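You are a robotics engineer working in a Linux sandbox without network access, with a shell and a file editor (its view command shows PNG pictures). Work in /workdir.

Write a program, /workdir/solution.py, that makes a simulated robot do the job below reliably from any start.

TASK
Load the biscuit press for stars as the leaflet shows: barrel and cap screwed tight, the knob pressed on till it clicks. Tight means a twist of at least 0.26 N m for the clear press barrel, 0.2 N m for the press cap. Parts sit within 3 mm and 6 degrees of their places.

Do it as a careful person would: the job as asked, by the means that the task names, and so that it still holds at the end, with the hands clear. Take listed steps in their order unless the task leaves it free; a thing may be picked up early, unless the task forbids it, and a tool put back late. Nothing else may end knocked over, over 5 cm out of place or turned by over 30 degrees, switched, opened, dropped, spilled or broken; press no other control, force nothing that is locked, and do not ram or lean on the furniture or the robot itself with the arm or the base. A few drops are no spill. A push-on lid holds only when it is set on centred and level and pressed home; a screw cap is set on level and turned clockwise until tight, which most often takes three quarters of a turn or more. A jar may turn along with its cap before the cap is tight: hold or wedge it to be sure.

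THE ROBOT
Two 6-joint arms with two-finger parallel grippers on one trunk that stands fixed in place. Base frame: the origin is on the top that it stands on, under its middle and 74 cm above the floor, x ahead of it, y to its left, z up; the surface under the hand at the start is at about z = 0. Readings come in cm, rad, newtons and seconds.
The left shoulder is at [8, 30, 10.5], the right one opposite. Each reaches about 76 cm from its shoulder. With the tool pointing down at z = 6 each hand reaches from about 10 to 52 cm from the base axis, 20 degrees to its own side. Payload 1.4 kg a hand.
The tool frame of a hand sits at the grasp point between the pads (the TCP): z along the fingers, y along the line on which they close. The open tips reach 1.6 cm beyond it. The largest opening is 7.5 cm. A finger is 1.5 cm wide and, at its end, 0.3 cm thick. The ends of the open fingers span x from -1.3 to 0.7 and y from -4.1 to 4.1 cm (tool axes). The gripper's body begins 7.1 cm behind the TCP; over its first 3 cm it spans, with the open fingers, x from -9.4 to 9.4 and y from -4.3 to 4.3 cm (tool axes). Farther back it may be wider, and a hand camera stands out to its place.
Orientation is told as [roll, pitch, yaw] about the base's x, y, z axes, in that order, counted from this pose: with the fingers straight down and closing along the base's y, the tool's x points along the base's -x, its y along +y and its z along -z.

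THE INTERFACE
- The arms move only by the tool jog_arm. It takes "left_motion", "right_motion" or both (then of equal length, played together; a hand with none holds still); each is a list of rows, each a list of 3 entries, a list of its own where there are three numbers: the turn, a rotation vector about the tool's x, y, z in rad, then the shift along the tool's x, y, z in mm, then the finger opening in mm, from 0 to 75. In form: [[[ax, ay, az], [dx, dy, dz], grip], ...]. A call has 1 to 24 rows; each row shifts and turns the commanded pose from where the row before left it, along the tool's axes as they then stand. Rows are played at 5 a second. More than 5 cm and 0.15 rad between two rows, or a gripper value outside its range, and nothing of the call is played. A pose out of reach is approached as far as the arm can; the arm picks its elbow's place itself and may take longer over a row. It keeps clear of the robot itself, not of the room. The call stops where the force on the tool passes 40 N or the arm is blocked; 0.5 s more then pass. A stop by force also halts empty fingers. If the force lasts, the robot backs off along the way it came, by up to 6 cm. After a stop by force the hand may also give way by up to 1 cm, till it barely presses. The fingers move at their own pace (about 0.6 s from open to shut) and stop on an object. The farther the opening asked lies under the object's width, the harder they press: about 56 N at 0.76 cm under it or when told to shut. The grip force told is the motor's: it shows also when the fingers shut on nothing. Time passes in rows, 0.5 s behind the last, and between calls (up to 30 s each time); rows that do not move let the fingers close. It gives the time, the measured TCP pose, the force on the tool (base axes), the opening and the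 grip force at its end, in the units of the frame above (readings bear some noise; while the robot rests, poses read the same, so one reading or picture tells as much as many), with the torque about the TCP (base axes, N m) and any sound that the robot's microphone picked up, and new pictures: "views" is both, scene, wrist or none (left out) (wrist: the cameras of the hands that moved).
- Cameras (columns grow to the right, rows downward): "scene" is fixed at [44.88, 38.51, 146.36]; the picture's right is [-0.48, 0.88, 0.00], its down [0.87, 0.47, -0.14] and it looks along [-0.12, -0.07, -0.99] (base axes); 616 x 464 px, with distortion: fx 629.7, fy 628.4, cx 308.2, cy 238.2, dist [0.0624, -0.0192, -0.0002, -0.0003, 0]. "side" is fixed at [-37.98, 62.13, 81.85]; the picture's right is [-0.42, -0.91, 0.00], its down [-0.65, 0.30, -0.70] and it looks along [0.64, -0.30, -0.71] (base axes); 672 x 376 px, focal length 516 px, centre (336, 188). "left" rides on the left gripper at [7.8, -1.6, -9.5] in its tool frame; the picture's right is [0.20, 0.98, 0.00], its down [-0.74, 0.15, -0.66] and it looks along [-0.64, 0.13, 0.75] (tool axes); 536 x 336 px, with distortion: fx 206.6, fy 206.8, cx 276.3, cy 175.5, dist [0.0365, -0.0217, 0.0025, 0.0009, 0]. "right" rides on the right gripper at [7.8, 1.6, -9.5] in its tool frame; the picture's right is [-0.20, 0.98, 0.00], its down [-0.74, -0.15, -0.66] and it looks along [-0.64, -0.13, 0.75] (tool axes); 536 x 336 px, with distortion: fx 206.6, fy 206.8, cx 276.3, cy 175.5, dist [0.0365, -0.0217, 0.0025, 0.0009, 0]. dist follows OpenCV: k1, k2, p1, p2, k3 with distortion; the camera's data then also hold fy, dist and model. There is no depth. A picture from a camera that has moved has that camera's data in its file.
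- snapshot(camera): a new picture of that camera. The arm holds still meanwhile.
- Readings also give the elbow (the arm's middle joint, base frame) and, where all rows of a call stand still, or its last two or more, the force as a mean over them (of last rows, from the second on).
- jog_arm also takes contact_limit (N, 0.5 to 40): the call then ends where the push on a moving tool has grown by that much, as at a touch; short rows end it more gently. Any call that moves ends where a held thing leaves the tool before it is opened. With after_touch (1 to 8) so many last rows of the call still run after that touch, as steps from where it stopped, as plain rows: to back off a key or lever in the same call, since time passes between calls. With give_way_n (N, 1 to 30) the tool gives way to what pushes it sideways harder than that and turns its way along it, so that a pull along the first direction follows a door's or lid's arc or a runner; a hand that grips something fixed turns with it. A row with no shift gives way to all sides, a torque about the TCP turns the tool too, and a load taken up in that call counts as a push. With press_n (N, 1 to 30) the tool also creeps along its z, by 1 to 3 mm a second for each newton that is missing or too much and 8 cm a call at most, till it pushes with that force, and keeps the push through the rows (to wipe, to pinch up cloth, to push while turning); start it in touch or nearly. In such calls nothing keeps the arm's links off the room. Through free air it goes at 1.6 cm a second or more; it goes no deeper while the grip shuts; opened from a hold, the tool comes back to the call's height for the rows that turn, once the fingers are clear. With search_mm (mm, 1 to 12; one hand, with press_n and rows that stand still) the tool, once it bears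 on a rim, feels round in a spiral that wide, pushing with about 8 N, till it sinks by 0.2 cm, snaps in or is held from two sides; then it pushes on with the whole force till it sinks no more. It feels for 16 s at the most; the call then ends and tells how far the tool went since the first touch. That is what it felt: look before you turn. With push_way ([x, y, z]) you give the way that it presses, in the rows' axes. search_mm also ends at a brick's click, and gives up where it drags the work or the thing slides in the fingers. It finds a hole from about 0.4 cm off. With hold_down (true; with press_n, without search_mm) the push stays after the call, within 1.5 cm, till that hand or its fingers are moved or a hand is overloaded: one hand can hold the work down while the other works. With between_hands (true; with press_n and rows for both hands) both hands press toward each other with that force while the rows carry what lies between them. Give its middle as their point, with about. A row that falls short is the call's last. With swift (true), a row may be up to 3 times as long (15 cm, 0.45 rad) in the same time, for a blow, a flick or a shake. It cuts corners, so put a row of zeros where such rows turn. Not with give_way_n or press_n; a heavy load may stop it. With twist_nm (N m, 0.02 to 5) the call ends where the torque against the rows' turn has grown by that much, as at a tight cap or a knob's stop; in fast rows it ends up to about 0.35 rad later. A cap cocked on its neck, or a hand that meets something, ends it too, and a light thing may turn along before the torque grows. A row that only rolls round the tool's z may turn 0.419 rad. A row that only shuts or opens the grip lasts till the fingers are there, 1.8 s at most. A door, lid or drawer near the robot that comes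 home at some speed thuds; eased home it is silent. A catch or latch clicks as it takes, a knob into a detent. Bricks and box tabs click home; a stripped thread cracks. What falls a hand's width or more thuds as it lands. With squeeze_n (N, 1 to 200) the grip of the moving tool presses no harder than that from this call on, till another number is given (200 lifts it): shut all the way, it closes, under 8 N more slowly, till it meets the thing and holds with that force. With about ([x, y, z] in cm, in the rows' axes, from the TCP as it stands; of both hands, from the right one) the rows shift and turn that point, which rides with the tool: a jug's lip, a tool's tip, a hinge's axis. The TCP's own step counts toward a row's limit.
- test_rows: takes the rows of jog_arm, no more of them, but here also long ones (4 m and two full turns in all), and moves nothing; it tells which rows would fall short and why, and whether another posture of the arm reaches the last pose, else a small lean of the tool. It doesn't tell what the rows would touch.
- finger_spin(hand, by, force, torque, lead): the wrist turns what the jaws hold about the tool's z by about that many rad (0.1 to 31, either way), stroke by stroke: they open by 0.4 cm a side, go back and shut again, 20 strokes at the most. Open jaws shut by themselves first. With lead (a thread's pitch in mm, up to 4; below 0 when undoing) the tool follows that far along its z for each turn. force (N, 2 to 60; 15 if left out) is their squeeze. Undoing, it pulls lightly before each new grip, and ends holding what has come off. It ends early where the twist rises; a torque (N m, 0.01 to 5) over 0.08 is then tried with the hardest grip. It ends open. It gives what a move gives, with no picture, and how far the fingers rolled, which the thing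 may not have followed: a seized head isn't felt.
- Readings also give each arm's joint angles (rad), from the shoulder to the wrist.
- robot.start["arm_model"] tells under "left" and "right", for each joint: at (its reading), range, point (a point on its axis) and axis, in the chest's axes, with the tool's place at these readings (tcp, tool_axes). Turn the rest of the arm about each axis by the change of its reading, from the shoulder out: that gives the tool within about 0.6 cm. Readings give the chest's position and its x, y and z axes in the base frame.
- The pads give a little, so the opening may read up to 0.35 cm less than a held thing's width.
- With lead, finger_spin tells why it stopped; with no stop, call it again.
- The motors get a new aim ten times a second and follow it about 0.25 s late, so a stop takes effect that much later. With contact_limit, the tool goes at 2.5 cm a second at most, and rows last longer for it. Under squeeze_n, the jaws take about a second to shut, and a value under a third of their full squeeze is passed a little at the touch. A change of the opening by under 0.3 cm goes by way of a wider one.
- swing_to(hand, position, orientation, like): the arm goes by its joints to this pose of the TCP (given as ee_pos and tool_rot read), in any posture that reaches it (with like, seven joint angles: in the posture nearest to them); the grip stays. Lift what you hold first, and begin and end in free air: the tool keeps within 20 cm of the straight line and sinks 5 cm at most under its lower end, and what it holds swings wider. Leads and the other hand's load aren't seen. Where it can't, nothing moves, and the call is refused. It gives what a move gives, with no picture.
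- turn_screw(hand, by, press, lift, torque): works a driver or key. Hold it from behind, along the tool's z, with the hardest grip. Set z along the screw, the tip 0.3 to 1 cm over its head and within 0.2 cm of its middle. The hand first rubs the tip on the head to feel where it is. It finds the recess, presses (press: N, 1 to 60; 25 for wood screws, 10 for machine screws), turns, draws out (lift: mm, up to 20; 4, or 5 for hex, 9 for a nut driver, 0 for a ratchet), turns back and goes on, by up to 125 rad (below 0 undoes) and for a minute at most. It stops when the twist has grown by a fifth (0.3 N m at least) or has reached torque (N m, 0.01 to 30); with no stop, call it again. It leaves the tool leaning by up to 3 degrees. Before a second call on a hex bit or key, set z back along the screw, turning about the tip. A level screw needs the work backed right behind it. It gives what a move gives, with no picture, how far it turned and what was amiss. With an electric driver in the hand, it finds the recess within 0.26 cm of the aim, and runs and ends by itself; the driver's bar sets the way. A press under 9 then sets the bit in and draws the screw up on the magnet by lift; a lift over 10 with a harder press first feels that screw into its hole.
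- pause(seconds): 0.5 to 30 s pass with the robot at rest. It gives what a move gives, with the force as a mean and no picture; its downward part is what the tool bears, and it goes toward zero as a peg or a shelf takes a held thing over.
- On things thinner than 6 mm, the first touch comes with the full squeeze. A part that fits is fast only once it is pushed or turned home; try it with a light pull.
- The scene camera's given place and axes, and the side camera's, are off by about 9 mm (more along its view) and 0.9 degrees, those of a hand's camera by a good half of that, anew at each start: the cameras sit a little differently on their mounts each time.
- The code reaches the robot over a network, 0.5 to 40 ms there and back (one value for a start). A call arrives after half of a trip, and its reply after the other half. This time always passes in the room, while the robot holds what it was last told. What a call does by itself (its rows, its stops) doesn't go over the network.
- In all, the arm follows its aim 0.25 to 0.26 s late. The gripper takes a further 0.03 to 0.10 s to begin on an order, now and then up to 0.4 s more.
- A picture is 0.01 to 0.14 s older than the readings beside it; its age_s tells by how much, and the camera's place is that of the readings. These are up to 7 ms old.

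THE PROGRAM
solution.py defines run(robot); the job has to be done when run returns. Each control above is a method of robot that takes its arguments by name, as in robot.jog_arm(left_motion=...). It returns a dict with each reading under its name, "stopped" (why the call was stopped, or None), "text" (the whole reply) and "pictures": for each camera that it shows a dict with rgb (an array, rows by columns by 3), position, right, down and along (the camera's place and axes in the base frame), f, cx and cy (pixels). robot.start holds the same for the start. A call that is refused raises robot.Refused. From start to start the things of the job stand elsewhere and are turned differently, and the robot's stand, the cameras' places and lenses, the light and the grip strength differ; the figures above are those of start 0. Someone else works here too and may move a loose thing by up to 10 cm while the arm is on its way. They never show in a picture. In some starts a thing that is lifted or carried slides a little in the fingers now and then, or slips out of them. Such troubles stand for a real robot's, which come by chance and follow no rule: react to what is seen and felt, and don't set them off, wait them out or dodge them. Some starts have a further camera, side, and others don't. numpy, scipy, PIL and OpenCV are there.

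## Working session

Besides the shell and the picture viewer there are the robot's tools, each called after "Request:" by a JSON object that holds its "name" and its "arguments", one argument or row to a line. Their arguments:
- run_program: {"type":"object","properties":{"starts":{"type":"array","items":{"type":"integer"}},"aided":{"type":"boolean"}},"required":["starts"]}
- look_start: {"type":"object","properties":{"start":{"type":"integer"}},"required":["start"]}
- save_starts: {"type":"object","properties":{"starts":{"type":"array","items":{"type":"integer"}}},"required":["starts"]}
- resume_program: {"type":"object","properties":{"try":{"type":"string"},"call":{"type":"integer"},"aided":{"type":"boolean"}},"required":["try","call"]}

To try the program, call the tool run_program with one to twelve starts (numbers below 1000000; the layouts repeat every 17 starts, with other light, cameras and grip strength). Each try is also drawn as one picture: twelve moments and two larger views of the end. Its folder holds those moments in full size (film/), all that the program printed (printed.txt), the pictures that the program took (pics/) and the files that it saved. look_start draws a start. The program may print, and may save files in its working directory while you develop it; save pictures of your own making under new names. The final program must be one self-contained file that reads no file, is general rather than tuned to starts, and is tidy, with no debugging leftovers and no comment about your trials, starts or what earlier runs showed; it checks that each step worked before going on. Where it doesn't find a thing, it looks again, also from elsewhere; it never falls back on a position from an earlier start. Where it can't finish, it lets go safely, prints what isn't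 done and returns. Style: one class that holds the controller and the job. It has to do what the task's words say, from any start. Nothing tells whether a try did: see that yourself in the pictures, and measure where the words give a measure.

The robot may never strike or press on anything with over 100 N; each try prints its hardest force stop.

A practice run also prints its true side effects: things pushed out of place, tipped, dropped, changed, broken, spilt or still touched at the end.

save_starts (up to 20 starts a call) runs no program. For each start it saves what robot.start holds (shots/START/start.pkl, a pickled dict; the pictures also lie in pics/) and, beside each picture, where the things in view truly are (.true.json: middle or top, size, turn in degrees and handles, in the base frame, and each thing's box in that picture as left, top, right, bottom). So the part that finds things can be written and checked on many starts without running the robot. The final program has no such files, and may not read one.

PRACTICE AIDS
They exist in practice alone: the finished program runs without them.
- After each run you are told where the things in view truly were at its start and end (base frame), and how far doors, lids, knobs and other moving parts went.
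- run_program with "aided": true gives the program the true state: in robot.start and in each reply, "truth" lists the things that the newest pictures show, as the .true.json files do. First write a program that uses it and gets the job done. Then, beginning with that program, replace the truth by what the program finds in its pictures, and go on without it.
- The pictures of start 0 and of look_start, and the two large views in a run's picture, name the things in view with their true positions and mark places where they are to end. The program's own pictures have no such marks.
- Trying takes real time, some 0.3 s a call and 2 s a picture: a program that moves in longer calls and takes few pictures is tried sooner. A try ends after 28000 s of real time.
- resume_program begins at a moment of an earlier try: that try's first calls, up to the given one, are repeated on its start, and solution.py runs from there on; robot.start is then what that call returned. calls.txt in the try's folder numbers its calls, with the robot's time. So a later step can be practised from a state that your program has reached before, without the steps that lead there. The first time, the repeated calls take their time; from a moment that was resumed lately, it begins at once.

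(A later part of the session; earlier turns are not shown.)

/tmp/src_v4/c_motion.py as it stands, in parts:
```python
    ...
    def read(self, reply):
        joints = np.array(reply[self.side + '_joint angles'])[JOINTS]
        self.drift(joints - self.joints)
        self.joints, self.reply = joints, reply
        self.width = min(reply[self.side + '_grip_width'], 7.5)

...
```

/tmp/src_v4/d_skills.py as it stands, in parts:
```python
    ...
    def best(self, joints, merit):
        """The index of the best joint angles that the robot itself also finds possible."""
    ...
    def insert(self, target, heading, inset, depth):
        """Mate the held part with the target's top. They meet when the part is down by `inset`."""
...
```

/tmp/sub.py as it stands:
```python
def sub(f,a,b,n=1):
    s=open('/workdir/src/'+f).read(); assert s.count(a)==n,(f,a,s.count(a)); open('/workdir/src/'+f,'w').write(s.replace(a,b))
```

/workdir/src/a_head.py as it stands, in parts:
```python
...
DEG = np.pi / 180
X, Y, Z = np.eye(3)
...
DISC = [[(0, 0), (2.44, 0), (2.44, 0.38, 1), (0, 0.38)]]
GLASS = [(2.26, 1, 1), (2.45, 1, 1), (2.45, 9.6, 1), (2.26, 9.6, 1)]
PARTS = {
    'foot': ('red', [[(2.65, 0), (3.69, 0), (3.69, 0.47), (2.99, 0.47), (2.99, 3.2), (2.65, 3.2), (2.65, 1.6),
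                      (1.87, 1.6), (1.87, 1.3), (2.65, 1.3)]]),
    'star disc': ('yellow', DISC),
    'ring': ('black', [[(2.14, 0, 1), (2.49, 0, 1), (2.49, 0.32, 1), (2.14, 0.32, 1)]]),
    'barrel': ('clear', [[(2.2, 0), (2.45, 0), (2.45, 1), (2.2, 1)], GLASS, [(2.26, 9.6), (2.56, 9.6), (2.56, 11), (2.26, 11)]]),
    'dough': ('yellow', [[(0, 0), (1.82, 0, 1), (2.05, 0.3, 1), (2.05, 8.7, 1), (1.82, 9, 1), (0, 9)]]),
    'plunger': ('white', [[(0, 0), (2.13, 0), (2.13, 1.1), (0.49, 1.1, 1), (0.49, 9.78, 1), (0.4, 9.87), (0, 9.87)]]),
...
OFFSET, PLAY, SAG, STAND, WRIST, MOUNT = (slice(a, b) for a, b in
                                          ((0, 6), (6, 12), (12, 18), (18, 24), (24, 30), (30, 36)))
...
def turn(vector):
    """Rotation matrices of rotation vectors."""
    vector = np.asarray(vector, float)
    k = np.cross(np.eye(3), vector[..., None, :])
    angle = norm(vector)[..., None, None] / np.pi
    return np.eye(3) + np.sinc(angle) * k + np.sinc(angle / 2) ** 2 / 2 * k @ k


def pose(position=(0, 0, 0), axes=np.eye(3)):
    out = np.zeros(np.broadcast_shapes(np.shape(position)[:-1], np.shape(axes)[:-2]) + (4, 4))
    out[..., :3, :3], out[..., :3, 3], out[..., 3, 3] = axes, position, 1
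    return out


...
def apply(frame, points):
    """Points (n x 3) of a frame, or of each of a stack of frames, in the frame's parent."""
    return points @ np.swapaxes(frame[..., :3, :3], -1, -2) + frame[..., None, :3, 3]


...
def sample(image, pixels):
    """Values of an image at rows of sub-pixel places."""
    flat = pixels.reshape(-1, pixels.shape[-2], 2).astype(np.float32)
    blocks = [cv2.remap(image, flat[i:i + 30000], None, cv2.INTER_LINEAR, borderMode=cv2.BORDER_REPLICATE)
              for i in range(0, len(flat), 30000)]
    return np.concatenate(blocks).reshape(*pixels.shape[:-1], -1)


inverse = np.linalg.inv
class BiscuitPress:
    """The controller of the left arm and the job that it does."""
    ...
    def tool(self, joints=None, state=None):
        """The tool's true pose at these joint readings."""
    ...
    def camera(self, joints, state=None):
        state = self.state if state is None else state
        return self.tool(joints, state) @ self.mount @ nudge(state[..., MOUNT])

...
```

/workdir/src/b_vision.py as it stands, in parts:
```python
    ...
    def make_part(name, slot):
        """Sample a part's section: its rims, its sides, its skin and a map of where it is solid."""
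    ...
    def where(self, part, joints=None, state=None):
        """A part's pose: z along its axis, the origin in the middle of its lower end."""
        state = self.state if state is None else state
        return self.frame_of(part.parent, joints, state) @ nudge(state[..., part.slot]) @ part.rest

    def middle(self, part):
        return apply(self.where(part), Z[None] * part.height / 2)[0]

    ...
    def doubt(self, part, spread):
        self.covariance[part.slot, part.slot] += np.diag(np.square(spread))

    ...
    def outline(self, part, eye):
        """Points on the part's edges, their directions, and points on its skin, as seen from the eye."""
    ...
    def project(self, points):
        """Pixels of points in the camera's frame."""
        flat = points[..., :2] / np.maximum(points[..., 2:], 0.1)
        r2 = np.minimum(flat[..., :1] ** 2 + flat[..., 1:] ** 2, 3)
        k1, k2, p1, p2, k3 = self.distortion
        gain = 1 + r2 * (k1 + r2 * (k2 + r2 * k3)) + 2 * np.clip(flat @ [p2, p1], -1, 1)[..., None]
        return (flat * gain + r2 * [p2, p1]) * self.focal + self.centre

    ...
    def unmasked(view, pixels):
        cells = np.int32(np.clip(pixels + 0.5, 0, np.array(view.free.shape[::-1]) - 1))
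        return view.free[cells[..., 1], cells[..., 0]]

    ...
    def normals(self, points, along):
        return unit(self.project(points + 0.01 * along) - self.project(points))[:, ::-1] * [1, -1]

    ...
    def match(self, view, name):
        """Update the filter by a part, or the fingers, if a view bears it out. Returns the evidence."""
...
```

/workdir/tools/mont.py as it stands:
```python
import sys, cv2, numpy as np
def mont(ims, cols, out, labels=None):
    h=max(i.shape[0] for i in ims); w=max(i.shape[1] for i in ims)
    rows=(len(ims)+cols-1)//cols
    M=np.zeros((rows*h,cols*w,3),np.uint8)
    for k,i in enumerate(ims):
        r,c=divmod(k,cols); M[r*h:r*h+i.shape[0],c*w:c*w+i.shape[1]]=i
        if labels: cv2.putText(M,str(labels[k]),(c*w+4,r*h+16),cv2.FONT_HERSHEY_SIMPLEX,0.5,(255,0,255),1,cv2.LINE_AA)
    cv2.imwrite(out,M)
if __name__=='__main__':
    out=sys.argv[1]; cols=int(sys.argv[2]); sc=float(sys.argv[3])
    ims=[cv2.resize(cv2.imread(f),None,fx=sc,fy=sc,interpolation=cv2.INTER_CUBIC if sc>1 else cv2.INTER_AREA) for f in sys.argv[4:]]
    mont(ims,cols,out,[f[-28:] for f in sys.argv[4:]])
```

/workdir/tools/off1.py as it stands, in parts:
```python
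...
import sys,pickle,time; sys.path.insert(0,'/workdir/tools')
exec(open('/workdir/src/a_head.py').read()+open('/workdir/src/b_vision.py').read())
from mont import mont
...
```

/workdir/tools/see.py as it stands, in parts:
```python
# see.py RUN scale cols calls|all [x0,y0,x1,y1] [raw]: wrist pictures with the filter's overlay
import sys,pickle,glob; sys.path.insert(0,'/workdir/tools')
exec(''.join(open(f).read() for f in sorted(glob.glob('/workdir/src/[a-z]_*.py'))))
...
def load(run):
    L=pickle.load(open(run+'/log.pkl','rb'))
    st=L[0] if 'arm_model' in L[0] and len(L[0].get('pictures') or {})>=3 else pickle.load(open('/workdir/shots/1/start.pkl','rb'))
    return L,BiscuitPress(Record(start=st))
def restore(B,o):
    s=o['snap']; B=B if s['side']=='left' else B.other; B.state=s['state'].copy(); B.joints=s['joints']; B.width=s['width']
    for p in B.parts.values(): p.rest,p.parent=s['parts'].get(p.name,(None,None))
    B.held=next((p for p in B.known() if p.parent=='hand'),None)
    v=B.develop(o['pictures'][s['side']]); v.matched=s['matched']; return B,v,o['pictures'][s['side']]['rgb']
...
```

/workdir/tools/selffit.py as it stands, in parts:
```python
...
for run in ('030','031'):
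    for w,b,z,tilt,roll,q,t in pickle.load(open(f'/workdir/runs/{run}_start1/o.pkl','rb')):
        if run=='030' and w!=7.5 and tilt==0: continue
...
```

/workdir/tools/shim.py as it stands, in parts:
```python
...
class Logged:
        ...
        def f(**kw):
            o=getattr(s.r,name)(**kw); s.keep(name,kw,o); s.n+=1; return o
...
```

View /workdir/out/m.png

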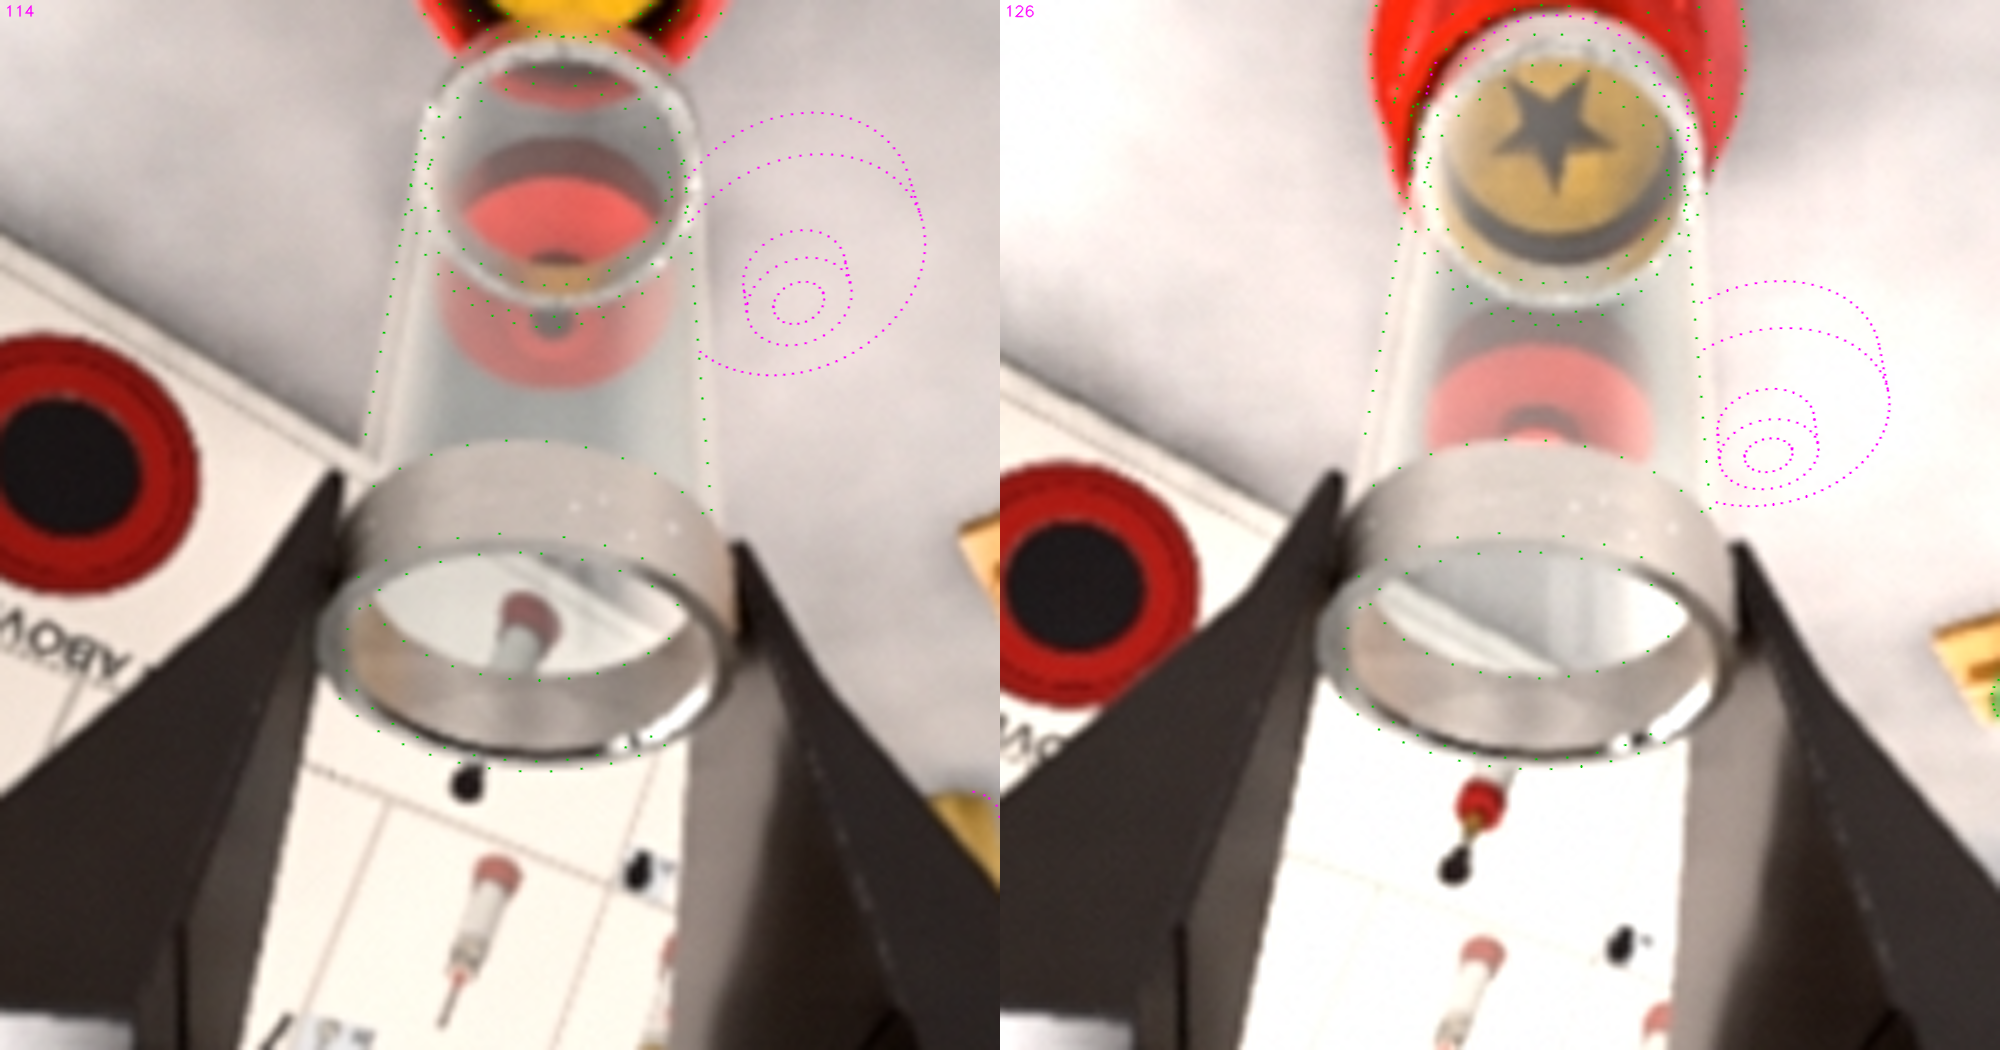

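```bash
cd /workdir; cat > tools/bfit.py <<'E'
import sys; sys.path.insert(0,'/workdir/tools')
from see import *
import glob, see
from scipy.optimize import minimize
np.set_printoptions(precision=3,suppress=True,linewidth=200)
data=[]
for run in ['022_start2','022_start4','022_start8','024_start1','024_start5','027_start0','027_start3','032_start1','032_start3','032_start7']:
    L,B=load('/workdir/runs/'+run); n=0
    first=[i for i,o in enumerate(L) if 'snap' in o and o['snap']['side']=='left' and 'left' in (o.get('pictures') or {}) and o['snap']['parts'].get('barrel',(0,0))[1]=='hand'][0]
    idx=[i for i,o in enumerate(L) if 'snap' in o and o['snap']['side']=='left' and 'left' in (o.get('pictures') or {})]
    k=idx.index(first)
    for i in idx[k-3:k+4]:
        A,v,rgb=restore(B,L[i]); p=A.parts['barrel']
        seen=inverse(A.camera(v.joints))@A.where(p,v.joints)
        import copy
        data.append(Record(run=run,i=i,B=B,v=v,seen=seen,rgb=rgb,held=p.parent=='hand'))
print(len(data))
def build(s):
    ri,ro,h,wo,ti,to,tz,H=s
    G=see.GLASS; G[:]=[(wo-0.2,h,1),(wo,h,1),(wo,tz,1),(wo-0.2,tz,1)]
    PARTS['barrel']=('clear',[[(ri,0),(ro,0),(ro,h),(ri,h)],G,[(ti,tz),(to,tz),(to,H),(ti,H)]])
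    return BiscuitPress.make_part('barrel',3)
def prep(d,p):
    pts,al,_=d.B.outline(p,inverse(d.seen)[:3,3]); P=apply(d.seen,pts); A=al@d.seen[:3,:3].T
    ok=d.B.unmasked(d.v,d.B.project(P))
    return Record(points=P[ok],normals=d.B.normals(P[ok],A[ok]),local=pts[ok],middle=apply(d.seen,Z[None]*5.5)[0])
def ev(d,s,moves,soft=False):
    px=d.B.project(s.points+moves[:,None,:3]+np.cross(moves[:,None,3:],s.points-s.middle)); nx,ny=s.normals.T
    g=sample(d.v.grain,px); return (g[...,0]*(nx*nx-ny*ny)+g[...,1]*2*nx*ny)
rng=np.random.default_rng(0)
def fitpose(d,p,size):
    s=prep(d,p); best=np.zeros(6); sc=np.array([.1,.1,.15,.015,.015,.015])*size
    for k in (1,.5,.25,.12,.06):
        t=np.vstack([best,best+rng.normal(size=(500 if k==1 and size>.5 else 120,6))*sc*k]); e=ev(d,s,t).mean(1); best=t[e.argmax()]
    M=pose(s.middle+best[:3],turn(best[3:]))@pose(-s.middle)
    return e.max(),M@d.seen
s=np.array([2.2,2.45,1.0,2.45,2.26,2.56,9.6,11.]); 
if len(sys.argv)>1: s=np.array(list(map(float,sys.argv[1].split(','))))
for it in range(4):
    p=build(s); es=[]
    for d in data: e,d.seen=fitpose(d,p,1.5 if it<2 else .7); es.append(e)
    print(it,s,np.mean(es).round(4),flush=True)
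    for k in (0,1,2,3,4,6):
        vals=s[k]+np.array([-.08,-.04,0,.04,.08])*(2 if k in(2,6) else 1); r=[]
        for x in vals:
            t=s.copy(); t[k]=x; p=build(t)
            r.append(np.mean([ev(d,prep(d,p),np.zeros((1,6))).mean() for d in data]))
        c=np.polyfit(vals,r,2); j=int(np.argmax(r))
        if 0<j<4: c=np.polyfit(vals[j-1:j+2],r[j-1:j+2],2); s[k]=-c[1]/2/c[0]
        else: s[k]=vals[j]
        print('  ',k,np.round(r,3),s[k].round(3),flush=True)
p=build(s); ims=[]
for d in data:
    if d.held and len(ims)<12 and d.i%2==0:
        S=prep(d,p); im=cv2.resize(d.rgb[30:130,235:325,::-1],None,fx=5.5,fy=5.5,interpolation=cv2.INTER_CUBIC)
        for u in d.B.project(S.points)-[235,30]: cv2.circle(im,tuple(np.round(((u+.5)*5.5-.5)*16).astype(int)),14,(0,200,0),-1,cv2.LINE_AA,4)
        ims.append(im)
mont(ims,4,'/workdir/out/m.png')
pickle.dump([(d.run,d.i,d.seen) for d in data],open('/tmp/bfit.pkl','wb'))
E
time python3 tools/bfit.py
```

```text
70
0 [ 2.2   2.45  1.    2.45  2.26  2.56  9.6  11.  ] 0.5232
   0 [0.512 0.527 0.523 0.501 0.47 ] 2.172
   1 [0.483 0.506 0.527 0.532 0.516] 2.478
   2 [0.501 0.525 0.532 0.519 0.49 ] 0.988
   3 [0.493 0.515 0.533 0.531 0.51 ] 2.467
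   4 [0.506 0.522 0.535 0.535 0.523] 2.281
   6 [0.502 0.527 0.537 0.515 0.488] 9.586
1 [ 2.172  2.478  0.988  2.467  2.281  2.56   9.586 11.   ] 0.5444
   0 [0.511 0.534 0.544 0.534 0.507] 2.172
   1 [0.504 0.531 0.544 0.536 0.511] 2.484
   2 [0.518 0.54  0.544 0.526 0.496] 0.962
   3 [0.508 0.532 0.545 0.537 0.511] 2.473
   4 [0.518 0.535 0.546 0.541 0.523] 2.289
   6 [0.509 0.535 0.546 0.524 0.496] 9.572
2 [ 2.172  2.484  0.962  2.473  2.289  2.56   9.572 11.   ] 0.5498
   0 [0.515 0.539 0.549 0.54  0.514] 2.174
   1 [0.508 0.535 0.549 0.541 0.515] 2.488
   2 [0.521 0.544 0.549 0.533 0.502] 0.941
   3 [0.514 0.537 0.55  0.542 0.515] 2.477
   4 [0.522 0.54  0.55  0.545 0.526] 2.295
   6 [0.512 0.537 0.55  0.53  0.502] 9.563
3 [ 2.174  2.488  0.941  2.477  2.295  2.56   9.563 11.   ] 0.5524
   0 [0.517 0.542 0.552 0.543 0.516] 2.175
   1 [0.51  0.538 0.552 0.543 0.516] 2.492
   2 [0.523 0.545 0.552 0.536 0.506] 0.924
   3 [0.517 0.54  0.553 0.544 0.517] 2.48
   4 [0.524 0.543 0.553 0.546 0.527] 2.299
   6 [0.513 0.539 0.553 0.534 0.505] 9.557
real	0m42.702s
user	0m42.976s
sys	0m0.949s
```

View /workdir/out/m.png

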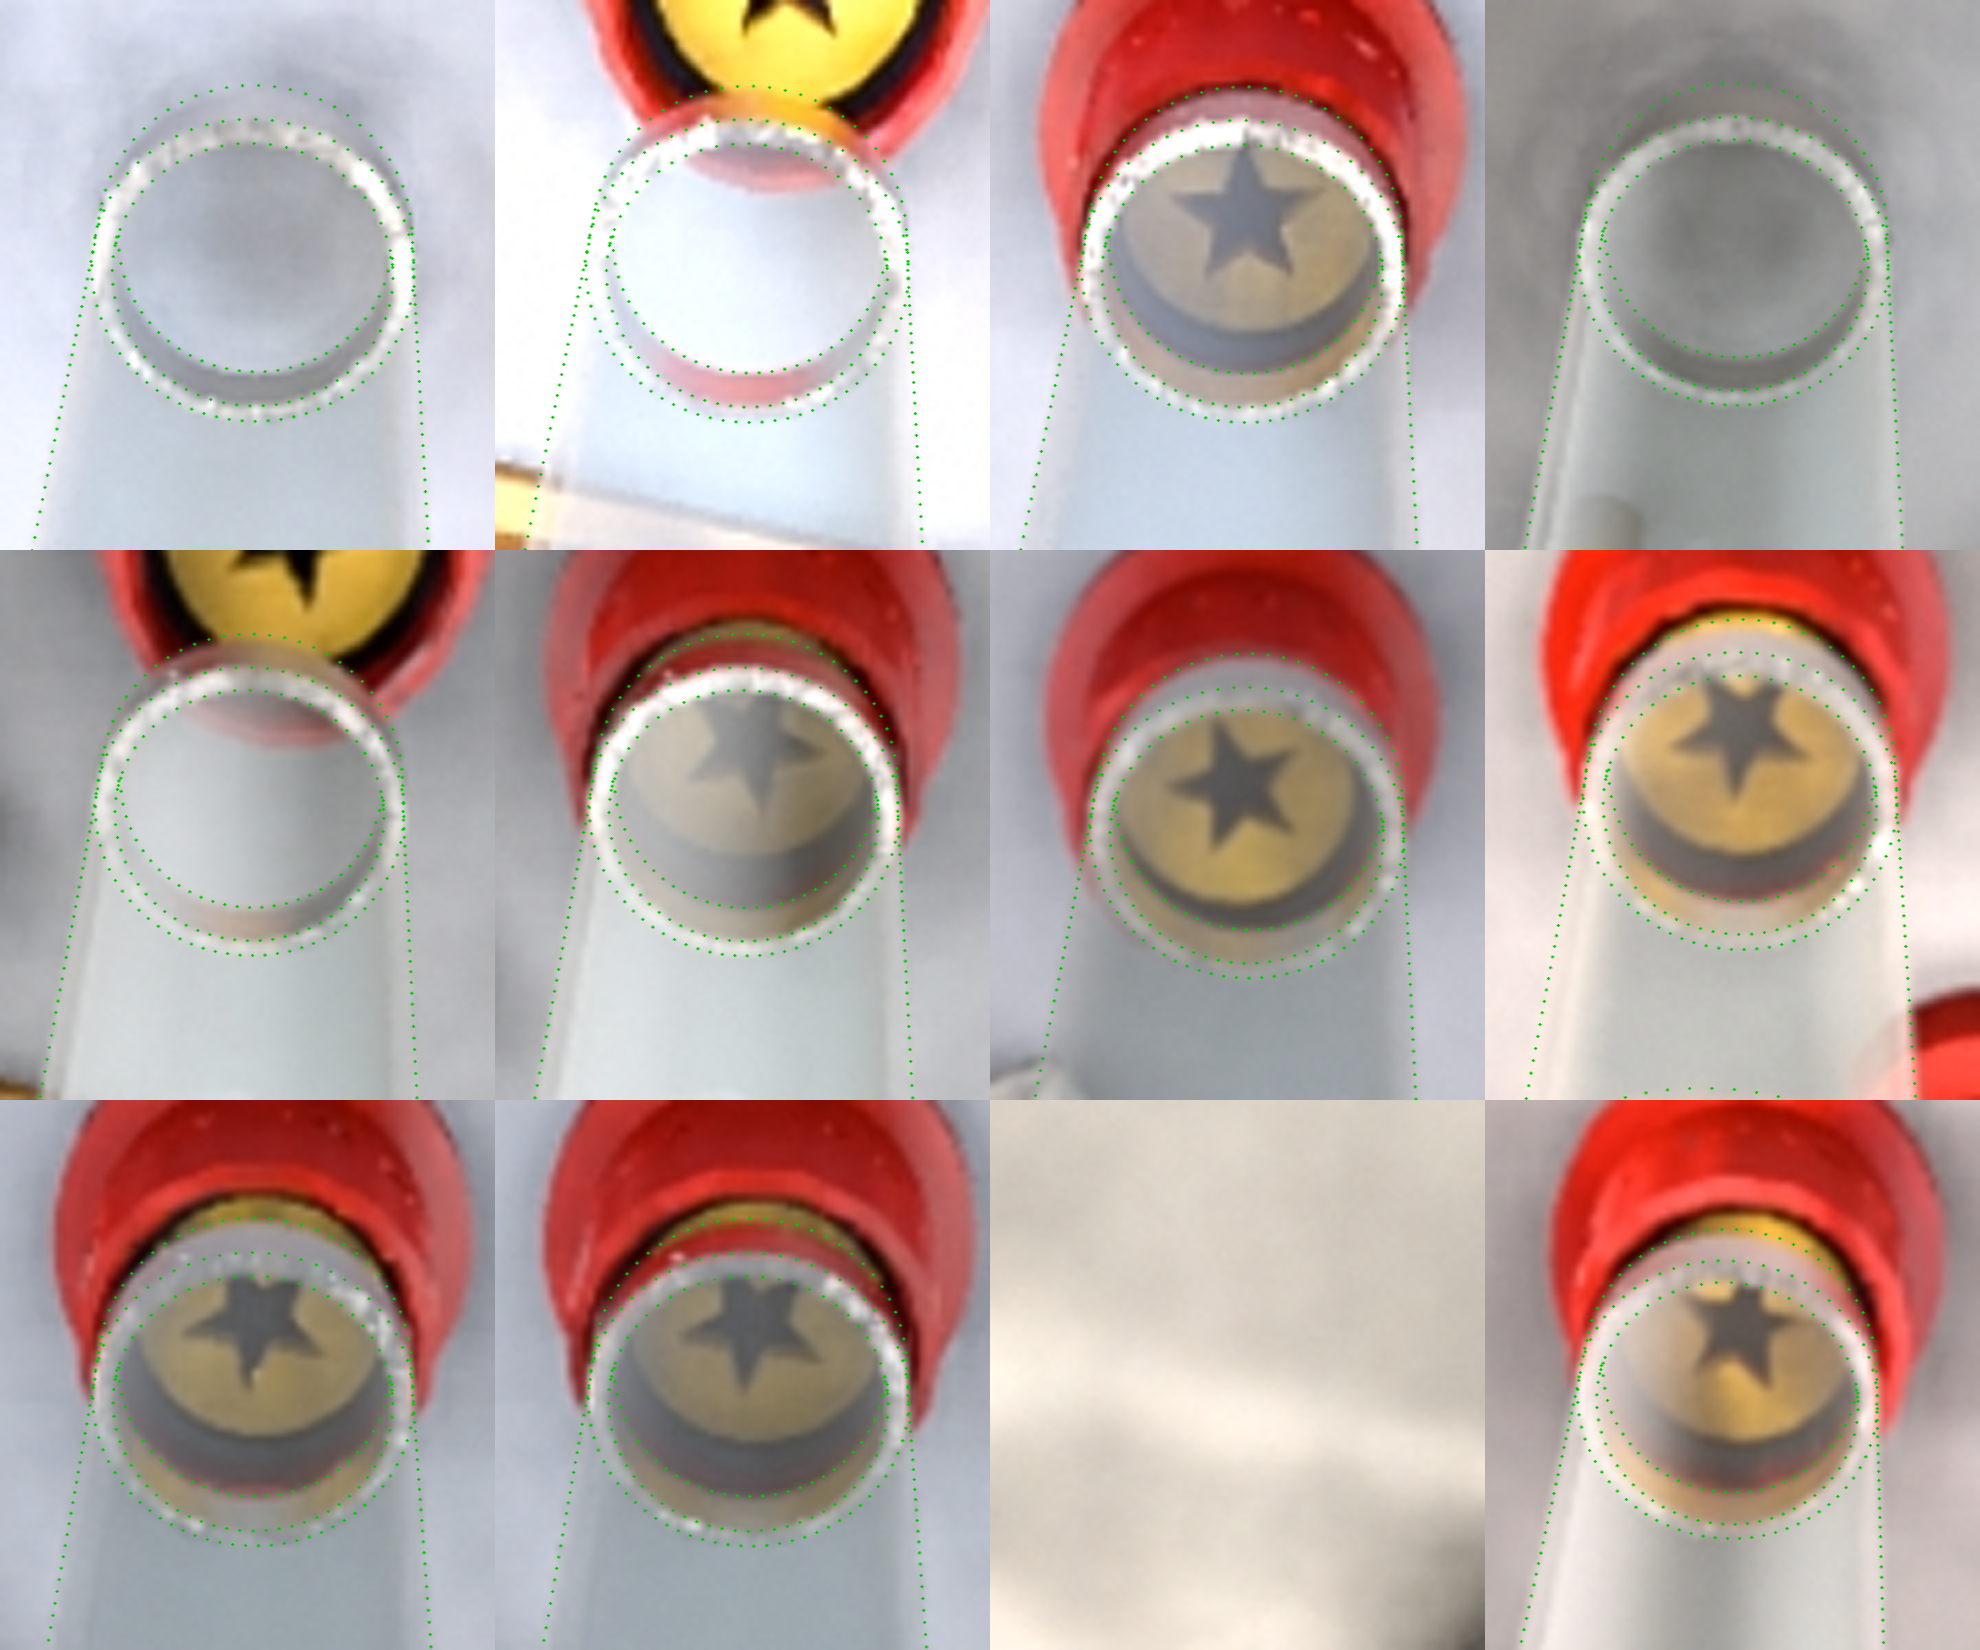

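```bash
cd /workdir; sed -i 's/for it in range(4):/for it in range(9):/; s/for k in (0,1,2,3,4,6):/for k in (0,1,2,3,4,5,6):/; s/        print(.  .,k,np.round/        if it==8: print("  ",k,np.round/' tools/bfit.py; time python3 tools/bfit.py 2.18,2.5,0.8,2.49,2.3,2.58,9.55,11
```

```text
70
0 [ 2.18  2.5   0.8   2.49  2.3   2.58  9.55 11.  ] 0.5479
1 [ 2.183  2.515  0.826  2.498  2.311  2.564  9.537 11.   ] 0.5561
2 [ 2.183  2.517  0.832  2.5    2.315  2.557  9.534 11.   ] 0.5582
3 [ 2.183  2.517  0.835  2.501  2.317  2.554  9.533 11.   ] 0.5587
4 [ 2.183  2.516  0.836  2.501  2.317  2.551  9.533 11.   ] 0.5586
5 [ 2.182  2.516  0.837  2.5    2.317  2.551  9.532 11.   ] 0.5586
6 [ 2.182  2.516  0.837  2.5    2.317  2.55   9.532 11.   ] 0.5588
7 [ 2.182  2.515  0.839  2.5    2.317  2.55   9.532 11.   ] 0.5585
8 [ 2.182  2.515  0.84   2.499  2.316  2.549  9.533 11.   ] 0.5587
   0 [0.526 0.549 0.558 0.548 0.522] 2.181
   1 [0.516 0.546 0.558 0.546 0.515] 2.515
   2 [0.522 0.548 0.558 0.547 0.518] 0.839
   3 [0.524 0.547 0.558 0.547 0.519] 2.499
   4 [0.53  0.55  0.558 0.549 0.529] 2.316
   5 [0.524 0.546 0.558 0.547 0.519] 2.549
   6 [0.514 0.54  0.558 0.54  0.508] 9.532
real	1m38.972s
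user	1m39.423s
sys	0m0.916s
```

View /workdir/out/m.png

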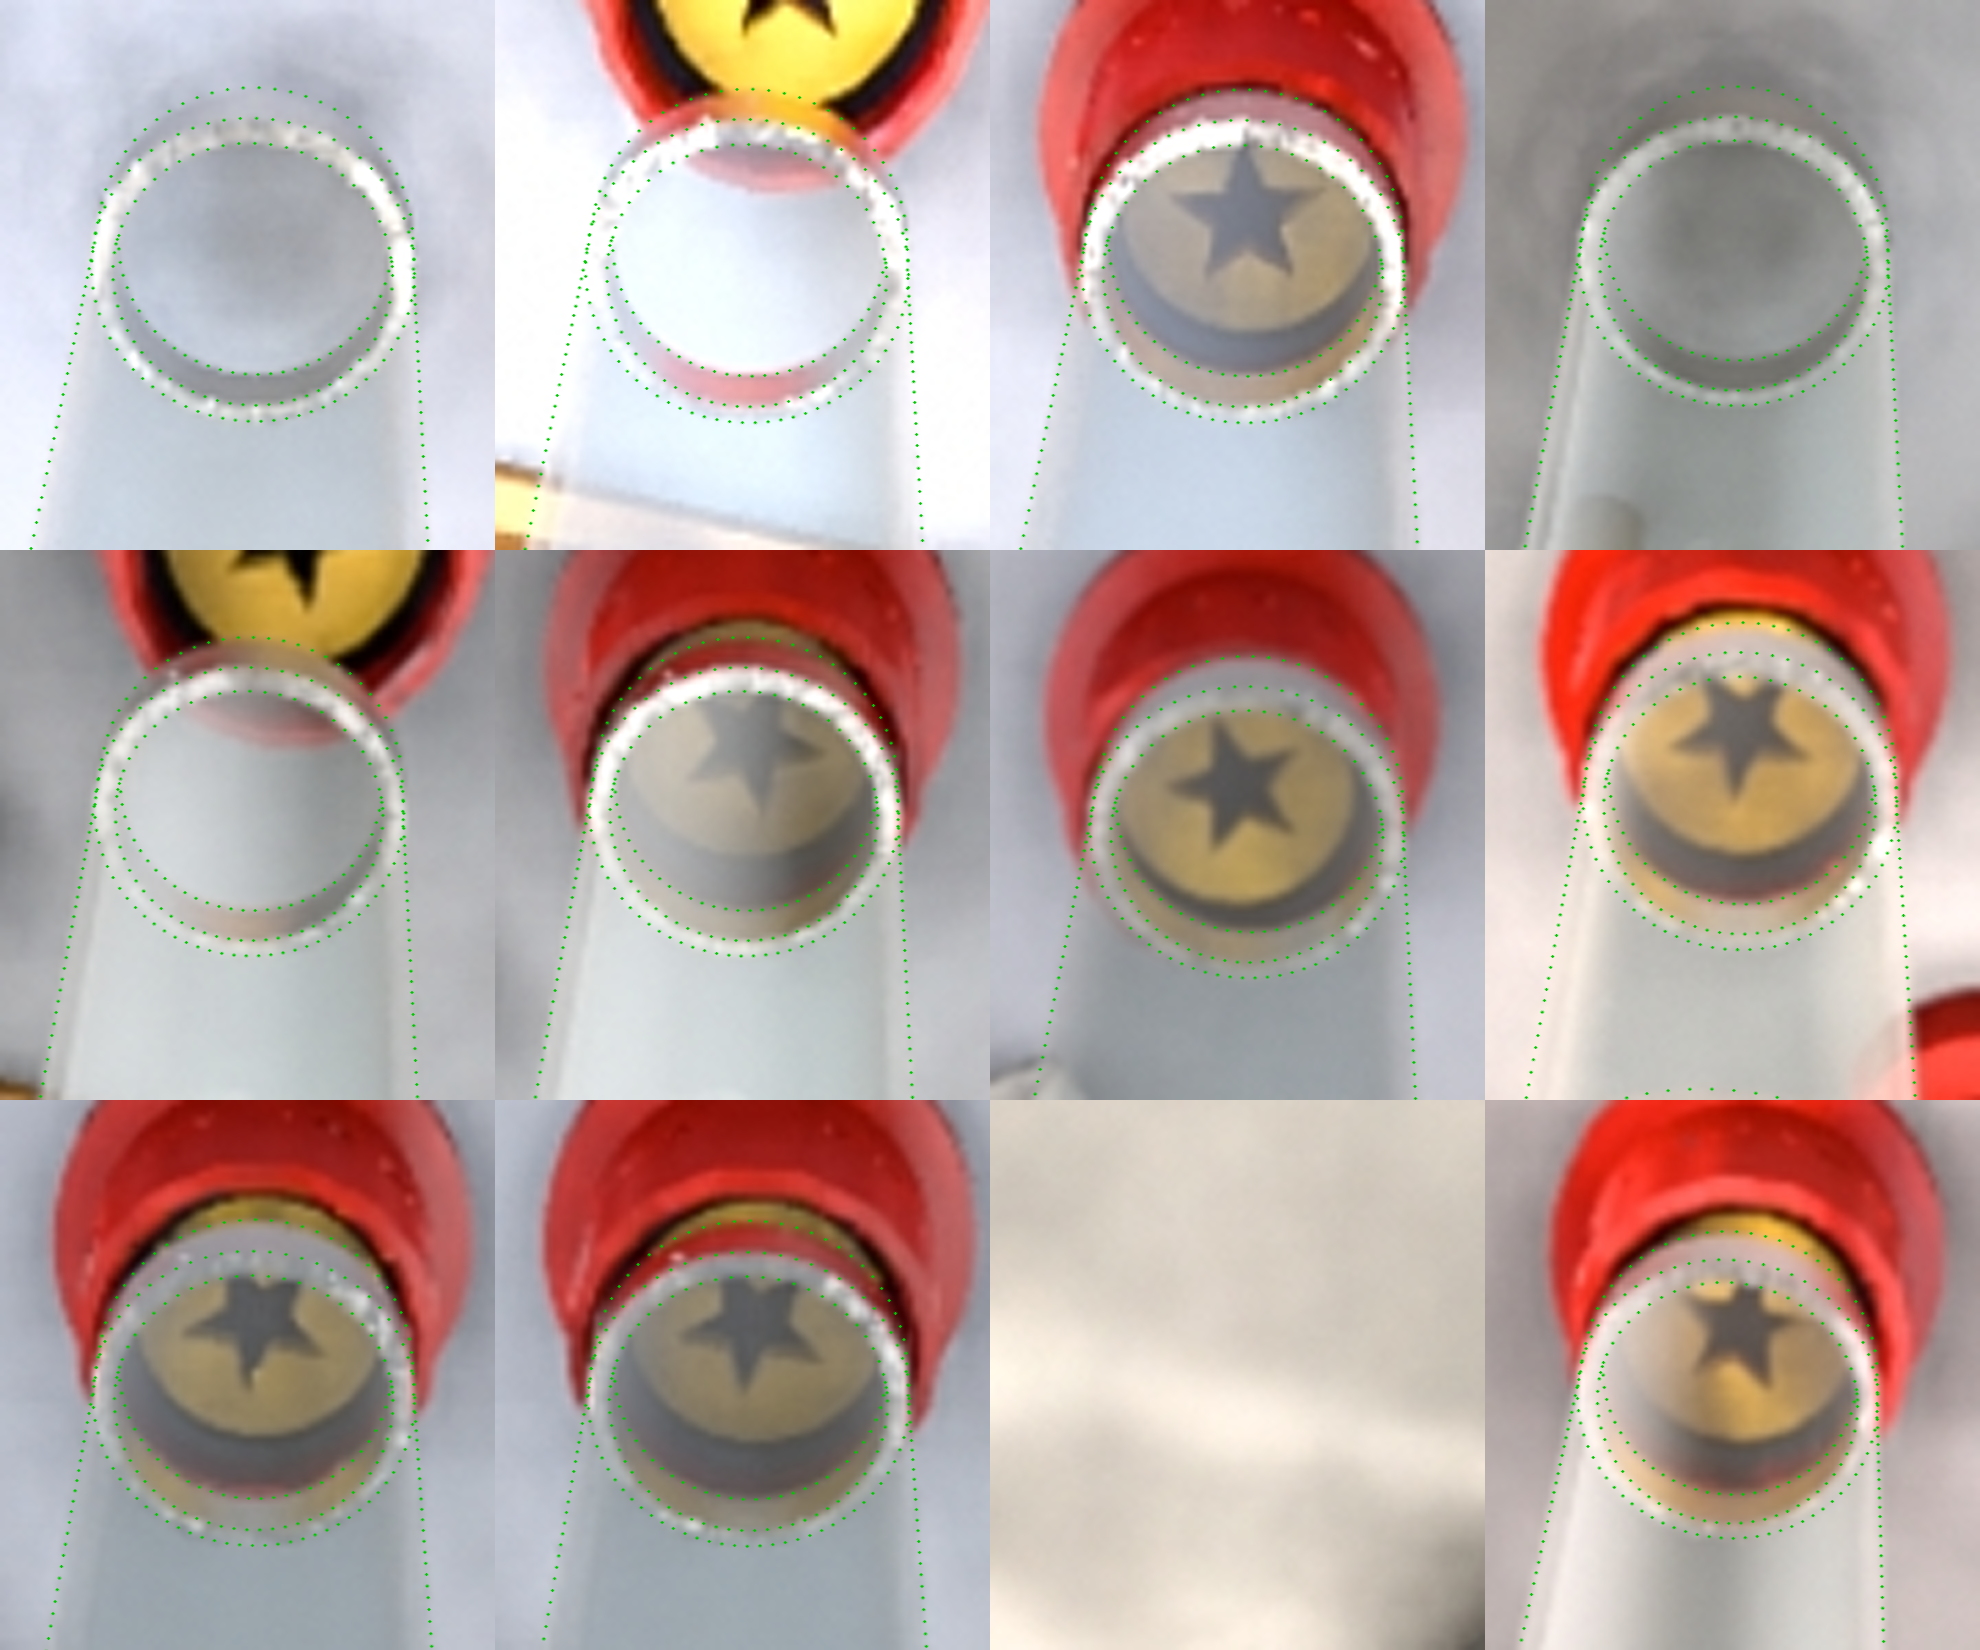

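```bash
cd /workdir; cat > /tmp/e2.py <<'E'
exec(open('/tmp/sub.py').read())
sub('a_head.py',"""    'barrel': ('clear', [[(2.2, 0), (2.45, 0), (2.45, 1), (2.2, 1)], GLASS, [(2.26, 9.6), (2.56, 9.6), (2.56, 11), (2.26, 11)]]),
""","""    'barrel': ('clear', [[(2.18, 0), (2.51, 0), (2.51, 0.84), (2.18, 0.84)], GLASS,
                         [(2.31, 9.53), (2.55, 9.53), (2.55, 11), (2.31, 11)]]),
""")
sub('a_head.py',"GLASS = [(2.26, 1, 1), (2.45, 1, 1), (2.45, 9.6, 1), (2.26, 9.6, 1)]","GLASS = [(2.3, 0.84), (2.5, 0.84), (2.5, 9.53), (2.3, 9.53)]")
E
python3 /tmp/e2.py
cat > tools/brep.py <<'E'
# re-track the held barrel from the logged state, with a fresh in-hand doubt; compare lower end with the foot
import sys; sys.path.insert(0,'/workdir/tools')
from see import *
np.set_printoptions(precision=2,suppress=True,linewidth=200)
for run in ['022_start2','022_start4','022_start8','024_start1','024_start2','024_start4','024_start5','024_start8','027_start1','027_start3','027_start7','032_start1','032_start3','032_start7']:
    L,B=load('/workdir/runs/'+run)
    idx=[i for i,o in enumerate(L) if 'snap' in o and o['snap']['side']=='left' and 'left' in (o.get('pictures') or {}) and o['snap']['parts'].get('barrel',(0,0))[1]=='hand'][:8]
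    out=[]; old=[]; st=None; evs=[]
    for i in idx:
        A,v,rgb=restore(B,L[i]); p=A.parts['barrel']; f=A.parts['foot']
        if f.parent is not None: break
        tr={t['name']:np.array(t['centre']) for t in L[i].get('truth') or []}
        ok='press foot' in tr and 'clear press barrel' in tr and 'foot' in v.matched
        err=lambda: A.tool()[:3,:3].T@(((A.middle(p)-tr['clear press barrel'])-(A.middle(f)-tr['press foot'])))
        if ok: old.append(err())
        A.covariance=np.zeros_like(A.covariance); A.covariance[MOUNT,MOUNT]=np.diag([.03]*3+[.1*DEG]*3)**2
        if st is None: A.doubt(p,[0.12, 0.04, 0.1, 1 * DEG, 3 * DEG, 0.5 * DEG])
        else: A.state[p.slot],A.covariance[p.slot,p.slot]=st; A.doubt(p,[0.02, 0.005, 0.02, 0.1 * DEG, 0.3 * DEG, 0.1 * DEG])
        evs.append(A.match(v,'barrel')); st=A.state[p.slot].copy(),A.covariance[p.slot,p.slot].copy()
        if ok: out.append(err())
    if out: print(run,'old',np.mean(old[:4],0),'new',np.mean(out[:4],0),np.round(evs,2))
E
python3 tools/brep.py
```

```text
022_start2 old [-0.01 -0.    0.04] new [-0.01  0.   -0.01] [0.54 0.46 0.62 0.66 0.6  0.58 0.64 0.6 ]
022_start4 old [ 0.03  0.03 -0.07] new [ 0.01  0.04 -0.06] [0.64 0.52 0.63 0.6  0.54]
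022_start8 old [-0.22 -0.06  0.12] new [ 0.01 -0.02 -0.03] [0.63 0.5  0.6  0.61 0.62]
024_start1 old [ 0.02 -0.04 -0.05] new [ 0.   -0.03 -0.06] [0.36 0.44 0.51 0.51 0.45 0.53 0.58]
024_start2 old [ 0.04 -0.02  0.14] new [ 0.05 -0.02 -0.02] [0.52 0.49 0.61 0.64 0.59]
024_start4 old [-0.1  -0.1   0.09] new [ 0.01 -0.04 -0.03] [0.56 0.54 0.62 0.6  0.57]
024_start5 old [ 0.01  0.02 -0.03] new [-0.03  0.03 -0.01] [0.61 0.47 0.58 0.61 0.59]
024_start8 old [-0.24 -0.02  0.15] new [-0.02  0.03  0.01] [0.58 0.48 0.58 0.65 0.65]
027_start1 old [ 0.01  0.03 -0.02] new [-0.01  0.04 -0.03] [0.38 0.58 0.59 0.59 0.58 0.6 ]
027_start3 old [ 0.09 -0.   -0.08] new [ 0.04  0.01 -0.04] [0.56 0.51 0.54 0.57 0.61]
027_start7 old [ 0.01 -0.03 -0.08] new [-0.03 -0.02 -0.04] [0.65 0.46 0.49 0.49 0.49 0.48 0.46 0.52]
032_start1 old [-0.16 -0.05  0.07] new [ 0.06  0.01 -0.05] [0.51 0.55 0.55 0.63 0.6  0.61 0.52 0.61]
032_start3 old [ 0.13  0.01 -0.13] new [ 0.08  0.02 -0.07] [0.47 0.49 0.52 0.55 0.54 0.57 0.57]
032_start7 old [-0.2  -0.06  0.02] new [ 0.03 -0.02 -0.12] [0.63 0.45 0.55 0.52 0.49 0.5  0.53 0.53]
```

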